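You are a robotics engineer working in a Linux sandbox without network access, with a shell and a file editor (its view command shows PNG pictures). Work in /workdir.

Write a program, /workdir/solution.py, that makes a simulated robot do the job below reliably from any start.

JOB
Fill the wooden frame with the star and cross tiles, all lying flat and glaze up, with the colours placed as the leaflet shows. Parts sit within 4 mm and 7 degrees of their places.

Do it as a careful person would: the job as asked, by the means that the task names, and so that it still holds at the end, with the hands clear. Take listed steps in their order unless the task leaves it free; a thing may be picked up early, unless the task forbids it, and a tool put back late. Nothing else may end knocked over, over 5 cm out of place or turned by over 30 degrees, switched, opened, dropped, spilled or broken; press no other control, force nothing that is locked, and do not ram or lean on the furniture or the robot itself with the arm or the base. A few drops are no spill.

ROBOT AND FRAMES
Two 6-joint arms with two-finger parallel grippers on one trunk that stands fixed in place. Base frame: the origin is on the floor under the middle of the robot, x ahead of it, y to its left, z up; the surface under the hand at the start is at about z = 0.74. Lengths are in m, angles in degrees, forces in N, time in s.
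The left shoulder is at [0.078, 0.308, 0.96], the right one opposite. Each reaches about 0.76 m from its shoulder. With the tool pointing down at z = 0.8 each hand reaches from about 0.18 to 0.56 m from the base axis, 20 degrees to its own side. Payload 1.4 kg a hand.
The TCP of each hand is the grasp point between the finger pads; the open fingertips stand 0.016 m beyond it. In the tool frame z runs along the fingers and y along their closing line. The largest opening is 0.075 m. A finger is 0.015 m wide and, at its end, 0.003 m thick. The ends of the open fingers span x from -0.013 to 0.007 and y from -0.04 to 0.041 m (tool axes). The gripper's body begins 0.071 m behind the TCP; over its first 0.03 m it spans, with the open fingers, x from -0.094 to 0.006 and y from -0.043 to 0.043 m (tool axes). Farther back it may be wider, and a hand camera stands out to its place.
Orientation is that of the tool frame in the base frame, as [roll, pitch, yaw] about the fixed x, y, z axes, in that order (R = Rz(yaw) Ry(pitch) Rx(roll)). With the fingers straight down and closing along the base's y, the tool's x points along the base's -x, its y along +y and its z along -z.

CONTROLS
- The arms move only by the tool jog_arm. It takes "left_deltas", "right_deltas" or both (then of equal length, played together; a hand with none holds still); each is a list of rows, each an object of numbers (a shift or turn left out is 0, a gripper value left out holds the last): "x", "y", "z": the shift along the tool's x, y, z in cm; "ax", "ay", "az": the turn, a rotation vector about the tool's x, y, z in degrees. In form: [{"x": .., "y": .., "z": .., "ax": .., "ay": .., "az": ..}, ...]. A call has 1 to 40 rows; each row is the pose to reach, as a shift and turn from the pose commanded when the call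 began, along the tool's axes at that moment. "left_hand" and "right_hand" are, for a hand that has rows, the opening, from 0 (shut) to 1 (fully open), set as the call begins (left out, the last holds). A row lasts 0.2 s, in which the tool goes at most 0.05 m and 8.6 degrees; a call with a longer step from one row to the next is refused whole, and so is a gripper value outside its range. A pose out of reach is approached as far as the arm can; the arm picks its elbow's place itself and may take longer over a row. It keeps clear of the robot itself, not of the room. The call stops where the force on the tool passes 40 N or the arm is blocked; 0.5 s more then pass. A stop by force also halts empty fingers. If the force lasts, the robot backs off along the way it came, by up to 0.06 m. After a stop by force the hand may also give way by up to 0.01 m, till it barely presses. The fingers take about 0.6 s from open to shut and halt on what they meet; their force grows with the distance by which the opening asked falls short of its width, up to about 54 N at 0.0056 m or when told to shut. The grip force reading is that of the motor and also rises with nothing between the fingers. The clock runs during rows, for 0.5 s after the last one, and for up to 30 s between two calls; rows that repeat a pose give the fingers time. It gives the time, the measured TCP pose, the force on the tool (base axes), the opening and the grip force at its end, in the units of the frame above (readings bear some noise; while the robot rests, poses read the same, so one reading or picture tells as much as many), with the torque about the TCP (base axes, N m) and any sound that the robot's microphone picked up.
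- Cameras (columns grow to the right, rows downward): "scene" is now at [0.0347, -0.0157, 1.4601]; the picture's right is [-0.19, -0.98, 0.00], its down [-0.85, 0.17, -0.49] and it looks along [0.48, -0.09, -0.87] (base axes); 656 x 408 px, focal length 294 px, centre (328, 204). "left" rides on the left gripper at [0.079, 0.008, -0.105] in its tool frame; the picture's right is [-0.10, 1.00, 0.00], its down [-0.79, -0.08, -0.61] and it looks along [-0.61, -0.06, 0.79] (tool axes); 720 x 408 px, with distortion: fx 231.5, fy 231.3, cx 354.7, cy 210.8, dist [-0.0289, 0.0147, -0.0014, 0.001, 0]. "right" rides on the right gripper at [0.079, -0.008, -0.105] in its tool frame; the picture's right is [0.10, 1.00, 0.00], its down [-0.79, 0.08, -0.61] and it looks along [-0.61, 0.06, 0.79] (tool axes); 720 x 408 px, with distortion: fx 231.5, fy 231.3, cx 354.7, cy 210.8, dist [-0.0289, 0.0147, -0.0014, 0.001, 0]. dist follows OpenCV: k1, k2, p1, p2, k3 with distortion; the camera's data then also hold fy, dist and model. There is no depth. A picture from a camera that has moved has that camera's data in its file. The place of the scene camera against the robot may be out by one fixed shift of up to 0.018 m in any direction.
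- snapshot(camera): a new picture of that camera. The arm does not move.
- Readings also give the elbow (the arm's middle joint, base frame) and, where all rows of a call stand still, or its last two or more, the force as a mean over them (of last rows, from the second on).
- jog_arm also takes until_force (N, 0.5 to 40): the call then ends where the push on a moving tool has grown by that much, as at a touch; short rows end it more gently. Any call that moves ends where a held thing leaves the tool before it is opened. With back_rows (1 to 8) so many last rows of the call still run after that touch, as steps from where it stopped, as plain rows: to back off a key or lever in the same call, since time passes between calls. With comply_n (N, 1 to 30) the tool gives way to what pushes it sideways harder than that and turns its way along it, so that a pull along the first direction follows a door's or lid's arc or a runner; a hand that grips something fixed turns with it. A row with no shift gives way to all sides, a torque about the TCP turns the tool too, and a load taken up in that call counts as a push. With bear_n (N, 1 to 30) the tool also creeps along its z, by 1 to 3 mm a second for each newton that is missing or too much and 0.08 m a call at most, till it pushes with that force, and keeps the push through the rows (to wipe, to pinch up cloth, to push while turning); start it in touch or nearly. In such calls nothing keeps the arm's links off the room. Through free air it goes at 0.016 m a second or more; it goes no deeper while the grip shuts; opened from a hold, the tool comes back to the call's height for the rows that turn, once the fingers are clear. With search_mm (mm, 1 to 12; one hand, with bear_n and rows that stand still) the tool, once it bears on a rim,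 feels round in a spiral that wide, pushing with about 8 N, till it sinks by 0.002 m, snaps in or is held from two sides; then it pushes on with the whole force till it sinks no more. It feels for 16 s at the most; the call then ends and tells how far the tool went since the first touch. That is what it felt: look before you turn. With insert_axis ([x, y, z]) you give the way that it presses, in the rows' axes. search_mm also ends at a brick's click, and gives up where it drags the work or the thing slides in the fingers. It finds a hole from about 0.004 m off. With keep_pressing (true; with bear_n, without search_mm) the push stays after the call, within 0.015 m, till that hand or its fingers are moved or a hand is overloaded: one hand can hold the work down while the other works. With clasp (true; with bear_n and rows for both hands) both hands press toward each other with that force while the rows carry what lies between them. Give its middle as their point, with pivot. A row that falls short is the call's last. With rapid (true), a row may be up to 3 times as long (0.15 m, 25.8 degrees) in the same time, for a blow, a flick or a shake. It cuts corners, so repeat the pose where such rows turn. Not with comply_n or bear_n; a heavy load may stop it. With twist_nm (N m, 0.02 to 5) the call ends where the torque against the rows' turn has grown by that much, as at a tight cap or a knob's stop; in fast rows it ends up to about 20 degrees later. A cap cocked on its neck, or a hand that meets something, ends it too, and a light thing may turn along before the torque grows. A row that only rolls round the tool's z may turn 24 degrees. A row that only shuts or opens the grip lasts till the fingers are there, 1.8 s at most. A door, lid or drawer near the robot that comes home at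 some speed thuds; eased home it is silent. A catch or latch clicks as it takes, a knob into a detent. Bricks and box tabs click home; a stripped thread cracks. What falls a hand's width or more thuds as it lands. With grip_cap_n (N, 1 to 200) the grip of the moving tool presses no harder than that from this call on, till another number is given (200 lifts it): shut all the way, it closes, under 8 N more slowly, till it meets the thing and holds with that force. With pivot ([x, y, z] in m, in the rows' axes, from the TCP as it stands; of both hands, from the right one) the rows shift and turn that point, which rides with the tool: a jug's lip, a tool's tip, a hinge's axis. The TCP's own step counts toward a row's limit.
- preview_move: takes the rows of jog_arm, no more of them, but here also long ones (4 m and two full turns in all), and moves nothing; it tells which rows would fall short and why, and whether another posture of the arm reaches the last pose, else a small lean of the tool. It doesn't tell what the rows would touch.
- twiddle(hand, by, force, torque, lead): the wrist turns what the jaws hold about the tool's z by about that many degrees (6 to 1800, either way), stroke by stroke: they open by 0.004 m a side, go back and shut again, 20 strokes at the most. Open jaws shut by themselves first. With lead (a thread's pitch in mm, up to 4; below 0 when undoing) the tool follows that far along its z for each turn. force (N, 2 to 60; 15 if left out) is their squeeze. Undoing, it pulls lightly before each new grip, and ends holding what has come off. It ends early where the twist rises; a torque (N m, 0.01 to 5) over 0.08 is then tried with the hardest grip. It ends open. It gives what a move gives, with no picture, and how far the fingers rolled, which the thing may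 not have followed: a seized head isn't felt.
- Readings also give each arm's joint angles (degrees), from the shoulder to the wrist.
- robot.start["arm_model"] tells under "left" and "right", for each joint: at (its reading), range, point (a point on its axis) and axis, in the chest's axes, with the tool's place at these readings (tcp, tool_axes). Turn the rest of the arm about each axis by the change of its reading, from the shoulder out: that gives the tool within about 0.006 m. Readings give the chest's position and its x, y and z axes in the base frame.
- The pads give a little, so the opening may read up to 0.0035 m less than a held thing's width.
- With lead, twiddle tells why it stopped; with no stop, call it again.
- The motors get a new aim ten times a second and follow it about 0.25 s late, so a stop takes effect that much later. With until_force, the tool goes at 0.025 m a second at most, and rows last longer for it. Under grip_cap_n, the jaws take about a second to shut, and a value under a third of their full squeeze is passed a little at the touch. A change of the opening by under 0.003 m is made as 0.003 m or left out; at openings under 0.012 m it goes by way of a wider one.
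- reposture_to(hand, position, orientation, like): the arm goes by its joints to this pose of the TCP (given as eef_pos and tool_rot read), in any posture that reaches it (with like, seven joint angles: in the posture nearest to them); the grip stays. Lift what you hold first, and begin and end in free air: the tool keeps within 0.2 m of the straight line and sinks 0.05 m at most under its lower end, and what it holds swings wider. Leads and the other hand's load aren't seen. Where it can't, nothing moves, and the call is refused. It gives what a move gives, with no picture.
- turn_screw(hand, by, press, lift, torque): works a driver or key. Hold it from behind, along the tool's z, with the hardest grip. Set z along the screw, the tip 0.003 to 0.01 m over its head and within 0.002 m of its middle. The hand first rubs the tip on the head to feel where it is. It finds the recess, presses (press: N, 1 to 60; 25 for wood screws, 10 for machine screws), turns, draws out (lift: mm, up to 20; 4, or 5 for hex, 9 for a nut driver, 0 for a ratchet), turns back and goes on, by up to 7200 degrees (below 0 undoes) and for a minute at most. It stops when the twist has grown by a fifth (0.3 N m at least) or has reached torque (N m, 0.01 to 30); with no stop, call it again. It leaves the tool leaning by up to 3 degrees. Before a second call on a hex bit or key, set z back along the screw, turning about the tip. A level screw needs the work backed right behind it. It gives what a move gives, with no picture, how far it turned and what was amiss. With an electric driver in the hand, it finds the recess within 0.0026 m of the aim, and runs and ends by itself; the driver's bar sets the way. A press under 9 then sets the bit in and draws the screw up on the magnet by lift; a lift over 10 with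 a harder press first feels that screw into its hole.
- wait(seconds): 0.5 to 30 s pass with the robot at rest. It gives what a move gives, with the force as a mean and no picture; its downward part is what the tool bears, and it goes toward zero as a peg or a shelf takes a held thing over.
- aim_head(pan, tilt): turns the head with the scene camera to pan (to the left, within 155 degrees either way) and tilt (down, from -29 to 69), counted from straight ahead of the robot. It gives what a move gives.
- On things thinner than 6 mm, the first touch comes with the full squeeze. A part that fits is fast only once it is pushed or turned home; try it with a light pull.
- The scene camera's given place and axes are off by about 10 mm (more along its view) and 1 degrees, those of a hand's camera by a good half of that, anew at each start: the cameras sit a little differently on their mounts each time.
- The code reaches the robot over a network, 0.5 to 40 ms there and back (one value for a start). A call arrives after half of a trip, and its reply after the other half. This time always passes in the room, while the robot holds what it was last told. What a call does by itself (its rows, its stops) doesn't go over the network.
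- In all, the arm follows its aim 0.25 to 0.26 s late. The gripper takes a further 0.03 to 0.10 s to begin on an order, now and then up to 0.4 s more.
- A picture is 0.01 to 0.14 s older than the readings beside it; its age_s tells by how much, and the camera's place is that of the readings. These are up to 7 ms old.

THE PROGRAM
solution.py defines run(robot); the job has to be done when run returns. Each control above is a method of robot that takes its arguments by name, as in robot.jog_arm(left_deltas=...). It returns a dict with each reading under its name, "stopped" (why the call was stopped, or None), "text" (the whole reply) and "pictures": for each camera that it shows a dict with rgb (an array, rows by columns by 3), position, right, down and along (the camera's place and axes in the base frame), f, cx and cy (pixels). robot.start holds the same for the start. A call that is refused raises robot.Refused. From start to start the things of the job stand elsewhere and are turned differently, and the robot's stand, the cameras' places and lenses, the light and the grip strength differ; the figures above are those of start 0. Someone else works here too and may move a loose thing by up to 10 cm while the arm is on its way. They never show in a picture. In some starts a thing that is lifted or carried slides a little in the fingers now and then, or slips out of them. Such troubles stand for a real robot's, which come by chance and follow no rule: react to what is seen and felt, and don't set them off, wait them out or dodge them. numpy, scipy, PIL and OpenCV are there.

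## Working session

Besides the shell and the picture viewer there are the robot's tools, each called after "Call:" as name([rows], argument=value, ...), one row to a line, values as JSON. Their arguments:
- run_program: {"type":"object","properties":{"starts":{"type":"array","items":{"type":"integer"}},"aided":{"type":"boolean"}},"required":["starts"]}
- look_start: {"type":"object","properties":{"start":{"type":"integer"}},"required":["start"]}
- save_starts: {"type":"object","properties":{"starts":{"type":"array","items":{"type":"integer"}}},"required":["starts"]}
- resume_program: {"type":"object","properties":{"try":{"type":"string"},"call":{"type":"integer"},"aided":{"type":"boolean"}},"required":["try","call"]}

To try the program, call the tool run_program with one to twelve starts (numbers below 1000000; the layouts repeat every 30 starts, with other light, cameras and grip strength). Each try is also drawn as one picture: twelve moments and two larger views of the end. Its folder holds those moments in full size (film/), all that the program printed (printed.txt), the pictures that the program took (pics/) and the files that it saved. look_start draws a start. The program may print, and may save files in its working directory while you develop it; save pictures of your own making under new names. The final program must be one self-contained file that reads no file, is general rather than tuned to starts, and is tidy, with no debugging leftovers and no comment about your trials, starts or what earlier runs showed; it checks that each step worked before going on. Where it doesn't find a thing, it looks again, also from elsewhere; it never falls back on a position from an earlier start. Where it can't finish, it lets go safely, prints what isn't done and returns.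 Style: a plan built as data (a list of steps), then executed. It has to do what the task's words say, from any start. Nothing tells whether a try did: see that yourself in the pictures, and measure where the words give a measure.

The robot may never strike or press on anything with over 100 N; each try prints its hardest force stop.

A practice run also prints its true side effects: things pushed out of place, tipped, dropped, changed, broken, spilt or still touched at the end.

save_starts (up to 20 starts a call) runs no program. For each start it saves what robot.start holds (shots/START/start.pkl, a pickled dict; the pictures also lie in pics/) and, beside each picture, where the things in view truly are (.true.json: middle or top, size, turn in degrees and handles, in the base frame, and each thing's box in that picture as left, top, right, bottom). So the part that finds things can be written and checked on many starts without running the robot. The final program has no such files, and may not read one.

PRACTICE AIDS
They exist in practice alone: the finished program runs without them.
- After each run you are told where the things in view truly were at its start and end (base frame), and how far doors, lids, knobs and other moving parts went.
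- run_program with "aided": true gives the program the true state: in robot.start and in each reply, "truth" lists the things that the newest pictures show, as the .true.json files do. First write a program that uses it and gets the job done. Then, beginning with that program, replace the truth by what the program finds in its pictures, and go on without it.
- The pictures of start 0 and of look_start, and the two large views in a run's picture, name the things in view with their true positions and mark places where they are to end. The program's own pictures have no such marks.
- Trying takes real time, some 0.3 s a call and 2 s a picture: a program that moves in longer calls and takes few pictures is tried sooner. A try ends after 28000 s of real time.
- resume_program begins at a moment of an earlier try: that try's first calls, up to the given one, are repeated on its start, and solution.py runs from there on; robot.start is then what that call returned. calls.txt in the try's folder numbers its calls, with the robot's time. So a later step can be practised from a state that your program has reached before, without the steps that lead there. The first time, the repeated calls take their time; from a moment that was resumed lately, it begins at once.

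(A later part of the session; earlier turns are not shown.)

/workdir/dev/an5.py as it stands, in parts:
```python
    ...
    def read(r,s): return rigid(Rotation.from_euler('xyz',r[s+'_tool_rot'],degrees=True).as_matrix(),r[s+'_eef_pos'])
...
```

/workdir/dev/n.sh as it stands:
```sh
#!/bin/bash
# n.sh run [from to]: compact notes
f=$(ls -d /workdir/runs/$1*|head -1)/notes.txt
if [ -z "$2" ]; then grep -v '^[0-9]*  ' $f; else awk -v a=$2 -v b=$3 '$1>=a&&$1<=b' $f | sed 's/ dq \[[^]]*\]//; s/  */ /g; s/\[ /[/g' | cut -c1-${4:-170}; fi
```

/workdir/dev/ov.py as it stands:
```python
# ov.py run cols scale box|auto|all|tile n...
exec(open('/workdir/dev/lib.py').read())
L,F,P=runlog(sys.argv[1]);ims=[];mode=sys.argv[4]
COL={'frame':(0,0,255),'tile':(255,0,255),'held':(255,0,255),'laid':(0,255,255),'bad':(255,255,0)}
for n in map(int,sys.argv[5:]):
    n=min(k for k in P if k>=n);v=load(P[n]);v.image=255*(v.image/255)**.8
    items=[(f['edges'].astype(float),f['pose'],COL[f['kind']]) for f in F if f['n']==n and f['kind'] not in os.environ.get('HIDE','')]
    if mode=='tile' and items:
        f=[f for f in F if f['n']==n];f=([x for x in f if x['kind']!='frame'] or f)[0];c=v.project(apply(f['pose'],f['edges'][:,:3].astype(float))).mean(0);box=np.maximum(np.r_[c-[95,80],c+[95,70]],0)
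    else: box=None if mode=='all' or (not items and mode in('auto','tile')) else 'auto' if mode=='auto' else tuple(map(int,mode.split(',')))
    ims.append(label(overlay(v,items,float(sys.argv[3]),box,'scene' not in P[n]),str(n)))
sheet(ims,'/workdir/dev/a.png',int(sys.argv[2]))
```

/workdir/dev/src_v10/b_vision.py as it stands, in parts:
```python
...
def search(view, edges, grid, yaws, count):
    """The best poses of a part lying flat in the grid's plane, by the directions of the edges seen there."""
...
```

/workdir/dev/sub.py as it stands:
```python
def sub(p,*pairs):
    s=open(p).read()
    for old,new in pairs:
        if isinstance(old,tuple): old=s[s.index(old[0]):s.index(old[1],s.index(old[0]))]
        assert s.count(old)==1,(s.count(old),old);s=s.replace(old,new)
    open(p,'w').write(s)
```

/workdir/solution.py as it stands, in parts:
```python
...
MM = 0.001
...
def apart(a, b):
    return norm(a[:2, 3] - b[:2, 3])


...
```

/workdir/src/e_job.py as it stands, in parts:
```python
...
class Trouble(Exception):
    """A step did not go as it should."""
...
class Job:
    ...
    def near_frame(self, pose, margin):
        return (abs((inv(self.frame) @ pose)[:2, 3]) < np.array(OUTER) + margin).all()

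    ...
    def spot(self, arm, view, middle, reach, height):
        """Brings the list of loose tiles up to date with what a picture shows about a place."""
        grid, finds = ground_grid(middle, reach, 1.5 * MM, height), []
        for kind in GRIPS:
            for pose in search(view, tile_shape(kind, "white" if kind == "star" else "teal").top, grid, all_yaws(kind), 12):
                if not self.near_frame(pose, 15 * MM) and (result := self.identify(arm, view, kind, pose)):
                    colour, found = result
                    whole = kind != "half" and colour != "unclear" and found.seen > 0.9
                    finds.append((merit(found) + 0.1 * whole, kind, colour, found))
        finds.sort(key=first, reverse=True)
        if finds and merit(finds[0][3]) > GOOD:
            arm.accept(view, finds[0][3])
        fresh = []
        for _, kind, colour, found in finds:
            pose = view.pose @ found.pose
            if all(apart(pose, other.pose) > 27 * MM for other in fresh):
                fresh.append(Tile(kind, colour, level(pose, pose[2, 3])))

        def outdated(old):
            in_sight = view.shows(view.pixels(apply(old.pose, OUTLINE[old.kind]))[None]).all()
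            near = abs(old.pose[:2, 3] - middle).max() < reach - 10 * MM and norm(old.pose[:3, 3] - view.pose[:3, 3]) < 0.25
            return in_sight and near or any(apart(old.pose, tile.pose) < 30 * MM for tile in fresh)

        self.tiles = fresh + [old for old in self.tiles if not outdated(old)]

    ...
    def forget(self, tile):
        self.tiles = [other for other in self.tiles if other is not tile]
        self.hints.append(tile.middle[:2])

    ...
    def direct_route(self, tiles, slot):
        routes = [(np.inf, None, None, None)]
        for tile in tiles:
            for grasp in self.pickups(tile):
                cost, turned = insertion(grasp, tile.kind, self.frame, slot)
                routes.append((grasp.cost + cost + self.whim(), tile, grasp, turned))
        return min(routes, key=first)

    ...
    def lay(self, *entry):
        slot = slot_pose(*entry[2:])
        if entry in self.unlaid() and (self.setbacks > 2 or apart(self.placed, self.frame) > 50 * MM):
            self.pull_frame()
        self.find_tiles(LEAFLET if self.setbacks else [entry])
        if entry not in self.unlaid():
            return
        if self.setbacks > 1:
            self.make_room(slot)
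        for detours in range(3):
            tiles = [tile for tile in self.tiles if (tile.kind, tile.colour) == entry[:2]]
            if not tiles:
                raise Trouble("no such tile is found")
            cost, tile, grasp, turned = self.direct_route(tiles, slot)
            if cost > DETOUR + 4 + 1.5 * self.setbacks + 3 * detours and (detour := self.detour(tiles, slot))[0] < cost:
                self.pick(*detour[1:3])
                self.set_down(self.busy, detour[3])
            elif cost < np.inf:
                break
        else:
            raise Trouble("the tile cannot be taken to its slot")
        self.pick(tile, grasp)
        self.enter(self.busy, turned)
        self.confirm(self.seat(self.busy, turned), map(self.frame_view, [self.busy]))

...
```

```bash
cd /workdir && grep -n "ht(444 -45" runs/042_start120/notes.txt | head -2 | cut -c1-200; grep "RESCUE\|FALLEN\|LOOK\|SET DOWN\|GRAB" runs/042_start120/notes.txt | awk '$1>=340 && $1<=480' | cut -c1-140; n=$(grep "ht(444 -45" runs/042_start120/notes.txt | head -1 | cut -d' ' -f1); echo $n; rm -f dev/a.png; python3 dev/ov.py 042_start120 2 0.9 all $n 63 87 91
```

```text
349:384  spot 9 sw(470 126 763.0 6.9) sy(474 216 759.1 26.0) sb(388 305 758.0 20.1) ht(444 -45 765.1 173.1) ht(477 -418 755.8 -169.1) su(709 542 763.0 3.4) su(515 530 755.4 17.9) su(468 550 761.0 7.2)
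352:386  spot 9 ct(461 442 756.8 59.2) sw(470 126 763.0 6.9) sy(474 216 759.1 26.0) sb(388 305 758.0 20.1) ht(444 -45 765.1 173.1) ht(477 -418 755.8 -169.1) su(709 542 763.0 3.4) su(515 530 755.4 17.9
352 LOOK 474 65 missing {('cross', 'teal'): 1, ('half', 'teal'): 1}
358 RESCUE cross teal (540 144 763.0 14.7) err [-1.4 -3.7  0.6] tilt 1 true 0
364 GRAB left cross teal (540 144 763.0 14.3) tilt 15 w 45 op 65 cost 0.3
370 SET DOWN (460 440 757.0 60.0)
376 LOOK 540 144 missing {('half', 'teal'): 1}
378 FALLEN None
378 LOOK 560 100 missing {('half', 'teal'): 1}
380 FALLEN None
380 LOOK 510 199 missing {('half', 'teal'): 1}
382 FALLEN None
382 LOOK 430 100 missing {('half', 'teal'): 1}
384 FALLEN None
386 GRAB left cross teal (461 442 756.8 59.2) tilt 5 w 45 op 65 cost 0.1
421 GRAB left star blue (378 305 760.1 18.6) tilt 5 w 55 op 75 cost 0.1
446 GRAB left star white (469 128 764.9 6.4) tilt 5 w 55 op 75 cost 0.2
384
```

View /workdir/dev/a.png

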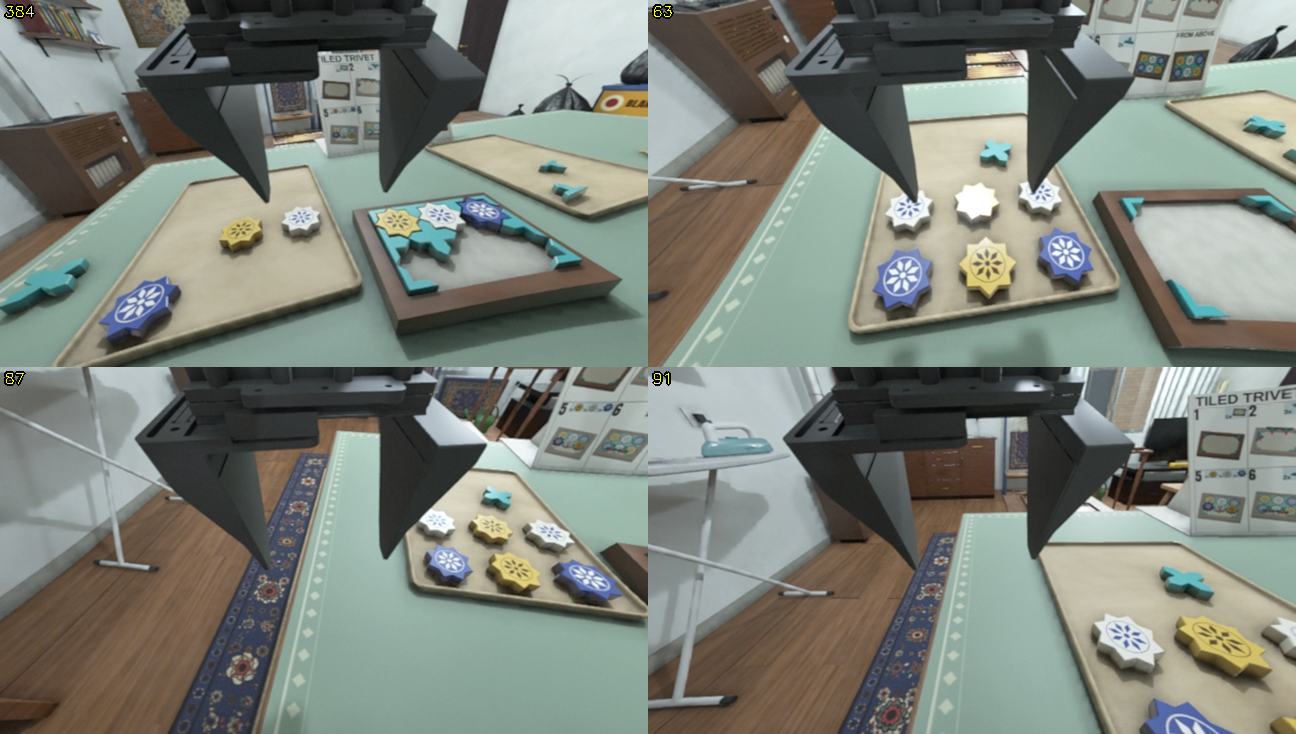

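```bash
cd /workdir && for s in 116 117 118; do echo == $s; grep "CHECK\|TROUBLE\|RESCUE\|TRIANG\|WRONG" runs/042_start$s/notes.txt | cut -c1-170 | head -12; done; grep -h SHOVED runs/042_*/notes.txt | awk '{print $5}' | sort -n | awk '{a[NR]=$1} END{print NR,a[1],a[int(NR*.1)],a[int(NR/2)],a[int(NR*.9)],a[NR-1],a[NR]}'; python3 dev/t53.py 042 | cut -c1-150 | head -8
```

```text
== 116
579 CHECK half (-64 32 0.0 0.0) False 0.01n [1.1 1.0 1.8]  T[ 2.1 -0.5 -0.5  0.0] WRONG
579 TROUBLE in confirm the tile does not lie flat sc 0.69
603 CHECK half (-64 32 0.0 0.0) True 0.02 0.01 -0.05 0.11n 0.28 [1.1 1.7 1.5]  T[ 2.1 -0.5 -0.5  0.0] 
== 117
571 CHECK star (-32 64 0.0 0.0) False -0.13n [-0.5  0.3 -1.1]  T[-0.3 -0.5 -0.5  0.0] WRONG
571 TROUBLE in confirm the tile does not lie flat sc 0.73
== 118
175 CHECK half (0 96 0.0 -90.0) False -0.11 0.09 -0.08n [ 3.9 -2.2  0.1]  T[ 5.1 -2.2 -0.5  0.0] WRONG
175 TROUBLE in confirm the tile does not lie flat sc 0.66
290 TROUBLE in see_held the tile is not in the hand sc 0.67
66 -2.6 -1.7 -0.6 0.4 1.1 1.3
(64.0, 32.0) 12 lowest [1.3 1.3 2.1] est [0.6 1.6 3.8 4.1] true [2.5 3.5 5.4 5.5] n>7 0
(64.0, -32.0) 12 lowest [1.3 1.3 1.3] est [1.  1.6 2.4 2.8] true [1.6 3.5 4.4 4.5] n>7 0
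(0.0, 96.0) 12 lowest [1.3 1.3 1.9] est [0.8 1.4 2.7 2.8] true [2.5 4.  5.4 5.5] n>7 0
(32.0, 64.0) 12 lowest [6.5 7.8 9.5] est [5.6 7.8 9.6 9.7] true [5.6 7.5 8.5 9.5] n>7 8
(32.0, 0.0) 12 lowest [ 7.7  8.4 10. ] est [ 6.8  7.8  9.7 10.3] true [6.5 7.  8.5 9.5] n>7 6
(32.0, -64.0) 12 lowest [ 7.5  9.7 10.1] est [ 6.7  8.2 10.7 10.8] true [ 7.5  8.5 11.4 11.5] n>7 11
(0.0, -96.0) 12 lowest [ 7.6  8.9 10.8] est [ 7.2  8.6 10.9 11.4] true [ 8.5 10.5 12.4 12.5] n>7 12
(0.0, 32.0) 12 lowest [6.  8.6 9.6] est [6.5 8.6 9.3 9.8] true [ 7.6  9.  10.4 10.5] n>7 11
```

```bash
cd /workdir && dev/n.sh 042_start118 152 200 200 | sed 's/ bias.*//; s/frame ([^)]*) b([^)]*)//' | head -48; python3 - <<'E'
import re,glob,numpy as np
for run in ('037','042'):
    R={}
    for f in glob.glob('/workdir/runs/%s_*/notes.txt'%run):
        seen=set()
        for l in open(f):
            m=re.search(r'(?i)check half \((\S+) (\S+) .*T\[([^]]*)\]',l)
            if m and m.group(1,2) not in seen and 'True' in l or m and 'False' in l and m.group(1,2) not in seen:
                T=np.array(re.findall(r'-?\d+\.\d',m.group(3)),float)
                if np.abs(T[:2]).max()<10: seen.add(m.group(1,2));R.setdefault(m.group(1,2),[]).append(T[0])
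    print(run,{k:np.percentile(v,[0,50,100]).round(1).tolist() for k,v in R.items()})
E
```

```text
152 move r 3 want [0.0 1.7 0.0 -1.3 -0.0 0.1] err [0.0 0.9 0.2 0.1 -0.1 0.0] rtz [-4.1 0.8 -8.2]
153 held [-0.2 -0.1 1.5 1.2 -0.1 -0.4] sc 0.72 seen 0.77 op 29.7 
153  sc 0.68 seen 0.68 OFF [4.1 -2.3 -1.2 -0.5 -1.6 -0.1] miss 5.2 T[5.2 -3.2 1.5 2.0]
153 SEAT lowest 1.9 snug [-1.1 0.0]
154 move r 3 want [0.0 -0.4 0.0 -1.0 -0.3 -0.1] err [0.0 0.2 0.1 0.4 0.1 -0.1] rtz [-2.9 -0.2 -1.8]
155 held [-0.3 -0.1 1.5 1.1 -0.3 -0.6] sc 0.72 seen 0.77 op 29.7 
155  sc 0.70 seen 0.65 OFF [1.5 -1.0 -0.7 -0.4 -1.2 -0.1] miss 2.2 T[2.1 -2.6 1.5 1.0]
156 move r 3 want [0.0 -0.3 0.0 -0.4 -0.2 -0.1] err [0.0 0.2 0.1 0.3 0.1 0.1] rtz [-2.8 -0.3 -2.6]
157 held [-0.3 -0.2 1.5 1.2 -0.3 -0.6] sc 0.71 seen 0.77 op 29.7 
157  sc 0.69 seen 0.65 OFF [1.5 -1.0 -0.6 -0.3 -1.2 -0.1] miss 2.2 T[2.1 -2.6 1.5 1.0]
158 move r 3 want [0.0 -0.3 0.0 -1.0 -0.3 -0.1] err [-0.0 0.1 0.3 0.8 0.3 -0.0] rtz [-6.0 -1.3 -2.8]
159 held [-0.3 -0.1 1.5 1.2 -0.3 -0.5] sc 0.72 seen 0.77 op 29.7 
159  sc 0.70 seen 0.65 OFF [1.4 -1.0 -0.5 -0.3 -1.2 0.1] miss 2.1 T[2.1 -2.6 2.5 1.0]
160 move r 3 want [0.0 -0.2 0.0 -1.6 -0.5 0.2] err [-0.0 0.0 0.4 1.3 0.4 -0.1] rtz [-8.3 -1.5 -2.7]
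161 held [-0.2 -0.1 1.5 1.0 -0.3 -0.6] sc 0.73 seen 0.77 op 29.7 
161  sc 0.70 seen 0.65 OFF [1.5 -0.8 -0.3 -0.5 -1.1 -0.1] miss 2.0 T[2.0 -1.6 2.5 1.0]
162 move r 3 want [0.2 -0.2 0.0 -2.2 -0.2 0.1] err [0.0 0.3 -0.0 2.1 0.2 -0.1] rtz [-10.3 -0.8 -2.6]
163 held [-0.2 -0.1 1.5 0.9 -0.3 -0.7] sc 0.74 seen 0.77 op 29.7 
163  sc 0.70 seen 0.65 OFF [1.5 -0.7 -0.2 -0.6 -1.2 -0.2] miss 2.0 T[2.0 -1.6 2.5 1.0]
164 move r 3 want [0.3 2.4 -5.1 1.4 -0.1 0.2] err [-0.2 0.6 -0.1 2.8 0.1 -0.2] rtz [-13.9 -2.4 -4.8]
165 held [-0.3 -0.2 1.5 0.6 -0.3 -0.2] sc 0.69 seen 0.76 op 29.7 
165  sc 0.69 seen 0.68 OFF [1.6 -1.2 -1.9 -1.9 -2.6 0.3] miss 2.9 T[2.1 -2.6 1.5 3.0]
166 move r 3 want [0.1 -4.6 8.1 -6.7 0.2 0.4] err [-0.1 1.0 -1.3 1.4 0.1 -0.1] rtz [-2.3 -1.6 -3.0]
167 held [-0.3 -0.2 1.5 0.6 -0.4 -0.5] sc 0.68 seen 0.77 op 29.7 
167  sc 0.70 seen 0.65 OFF [1.9 -1.5 -2.2 -0.6 -1.0 -0.3] miss 2.8 T[2.1 -2.6 0.5 1.0]
171  sc 0.67 seen 0.85 
173  sc 0.71 seen 0.62 
175  sc 0.66 seen 0.91 
175 CHECK half (0 96 0.0 -90.0) False -0.11 0.09 -0.08n [3.9 -2.2 0.1] T[5.1 -2.2 -0.5 0.0] WRONG
175 TROUBLE in confirm the tile does not lie flat sc 0.66
176 move r 8 want [0.0 0.0 0.0 0.0 0.0 0.0] err [-0.1 -0.2 0.4 -0.3 -0.1 -0.1] rtz [-0.5 -1.0 -0.1]
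179 LOOK 379 81 missing {('half', 'teal'): 1}
181  sc 0.69 seen 0.69 
183  sc 0.73 seen 0.54 
187  sc 0.66 seen 0.82 
187 check half (0 96 0.0 -90.0) True 0.04 0.03 0.03 [0.0 0.0 0.0] T[5.1 -2.2 -0.5 0.0] 
187 ROUTE 0.6
189 spot 11 sw(455 253 761.1 40.4) sy(475 340 759.8 14.2) sb(409 447 759.6 8.3) sb(372 269 759.4 33.6) sy(389 358 761.3 27.5) ht(470 -327 758.1 -170.3) ct(557 -279 760.9 81.0) ht(460 -423 757.8 175.6)
189 GRAB left star yellow (389 358 761.3 27.5) tilt 5 w 55 op 75 cost 0.1
190 move l 8 want [0.4 4.9 2.8 -8.0 -0.0 0.3] err [0.0 0.6 -0.3 0.5 -0.0 0.1] rtz [-1.8 0.2 -2.0]
191 tile (390 358 762.2 27.1) sc 0.65 seen 1.00 OFF [-1.0 0.6 9.3 -0.1 0.5 0.2]
192 move l 3 want [0.0 1.6 0.0 -1.5 0.1 0.2] err [-0.1 0.0 -0.0 -0.1 0.1 -0.2] rtz [0.7 -0.9 -0.1]
193 tile (391 357 762.8 27.5) sc 0.68 seen 1.00 OFF [0.9 -0.1 -0.7 -0.4 0.3 -0.2]
195 held [0.6 -0.5 0.3 0.8 0.3 0.7] sc 0.73 seen 0.82 op 53.1 
196 INSERT (32 64 0.0 0.0) aside [-0.0 -1.5] q [-35 49 81 45 88 -6]
198 held [0.4 -0.4 0.3 0.7 0.0 0.2] sc 0.65 seen 0.82 op 53.1 
198  sc 0.63 seen 0.75 OFF [-7.3 -0.6 36.1 1.1 0.2 -0.4] miss 7.5 T[-5.7 -0.5 35.5 1.0]
199 move l 8 want [0.7 1.8 -0.3 -2.1 0.9 0.2] err [-0.1 0.2 0.4 0.1 -0.1 -0.0] rtz [-3.6 -0.4 -3.1]
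037 {('64', '32'): [-0.6, 0.4, 2.0], ('64', '-32'): [-0.6, 0.2, 1.0], ('0', '96'): [-0.6, 0.7, 2.7], ('0', '-96'): [-0.6, 0.9, 2.2], ('-64', '32'): [-0.8, 0.6, 1.2], ('-64', '-32'): [-1.0, 0.4, 1.4]}
042 {('64', '32'): [-1.1, 0.3, 2.3], ('64', '-32'): [-0.9, -0.1, 1.4], ('0', '96'): [-0.8, 0.8, 5.1], ('0', '-96'): [-0.4, 0.6, 2.3], ('-64', '32'): [-0.3, 0.2, 2.0], ('-64', '-32'): [-0.3, 0.8, 2.0]}
```

```bash
cd /workdir && python3 - <<'E'
exec(open('dev/sub.py').read())
sub('src/e_job.py',
('''            if all(apart(pose, other.pose) > 27 * MM for other in fresh):''','''            if not self.near_frame(pose, 15 * MM) and all(apart(pose, other.pose) > 27 * MM for other in fresh):'''),
('''        else:
            raise Trouble("the tile cannot be taken to its slot")''','''        else:
            for tile in tiles:
                self.forget(tile)
            raise Trouble("the tile cannot be taken to its slot")'''))
E
./build.sh final; python3 -m pyflakes solution.py 2>&1 | head -5; python3 - <<'E'
import ast,re,collections
s=open('/workdir/solution.py').read();t=ast.parse(s)
names=[n.name for n in ast.walk(t) if isinstance(n,(ast.FunctionDef,ast.ClassDef))]+[x.id for n in t.body if isinstance(n,ast.Assign) for g in n.targets for x in ast.walk(g) if isinstance(x,ast.Name)]+[a.asname or a.name for n in t.body if isinstance(n,(ast.Import,ast.ImportFrom)) for a in n.names]
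print('unused',[n for n in names if len(re.findall(r'\b'+n+r'\b',s))<2]); print(len(s.splitlines()),'lines; longest',max(map(len,s.splitlines())), sum(len(l)>135 for l in s.splitlines()))
E
rm -rf dev/src_v11; cp -r src dev/src_v11; ./build.sh
```

```text
python3.13: No module named pyflakes
unused ['run']
1773 lines; longest 149 8
```

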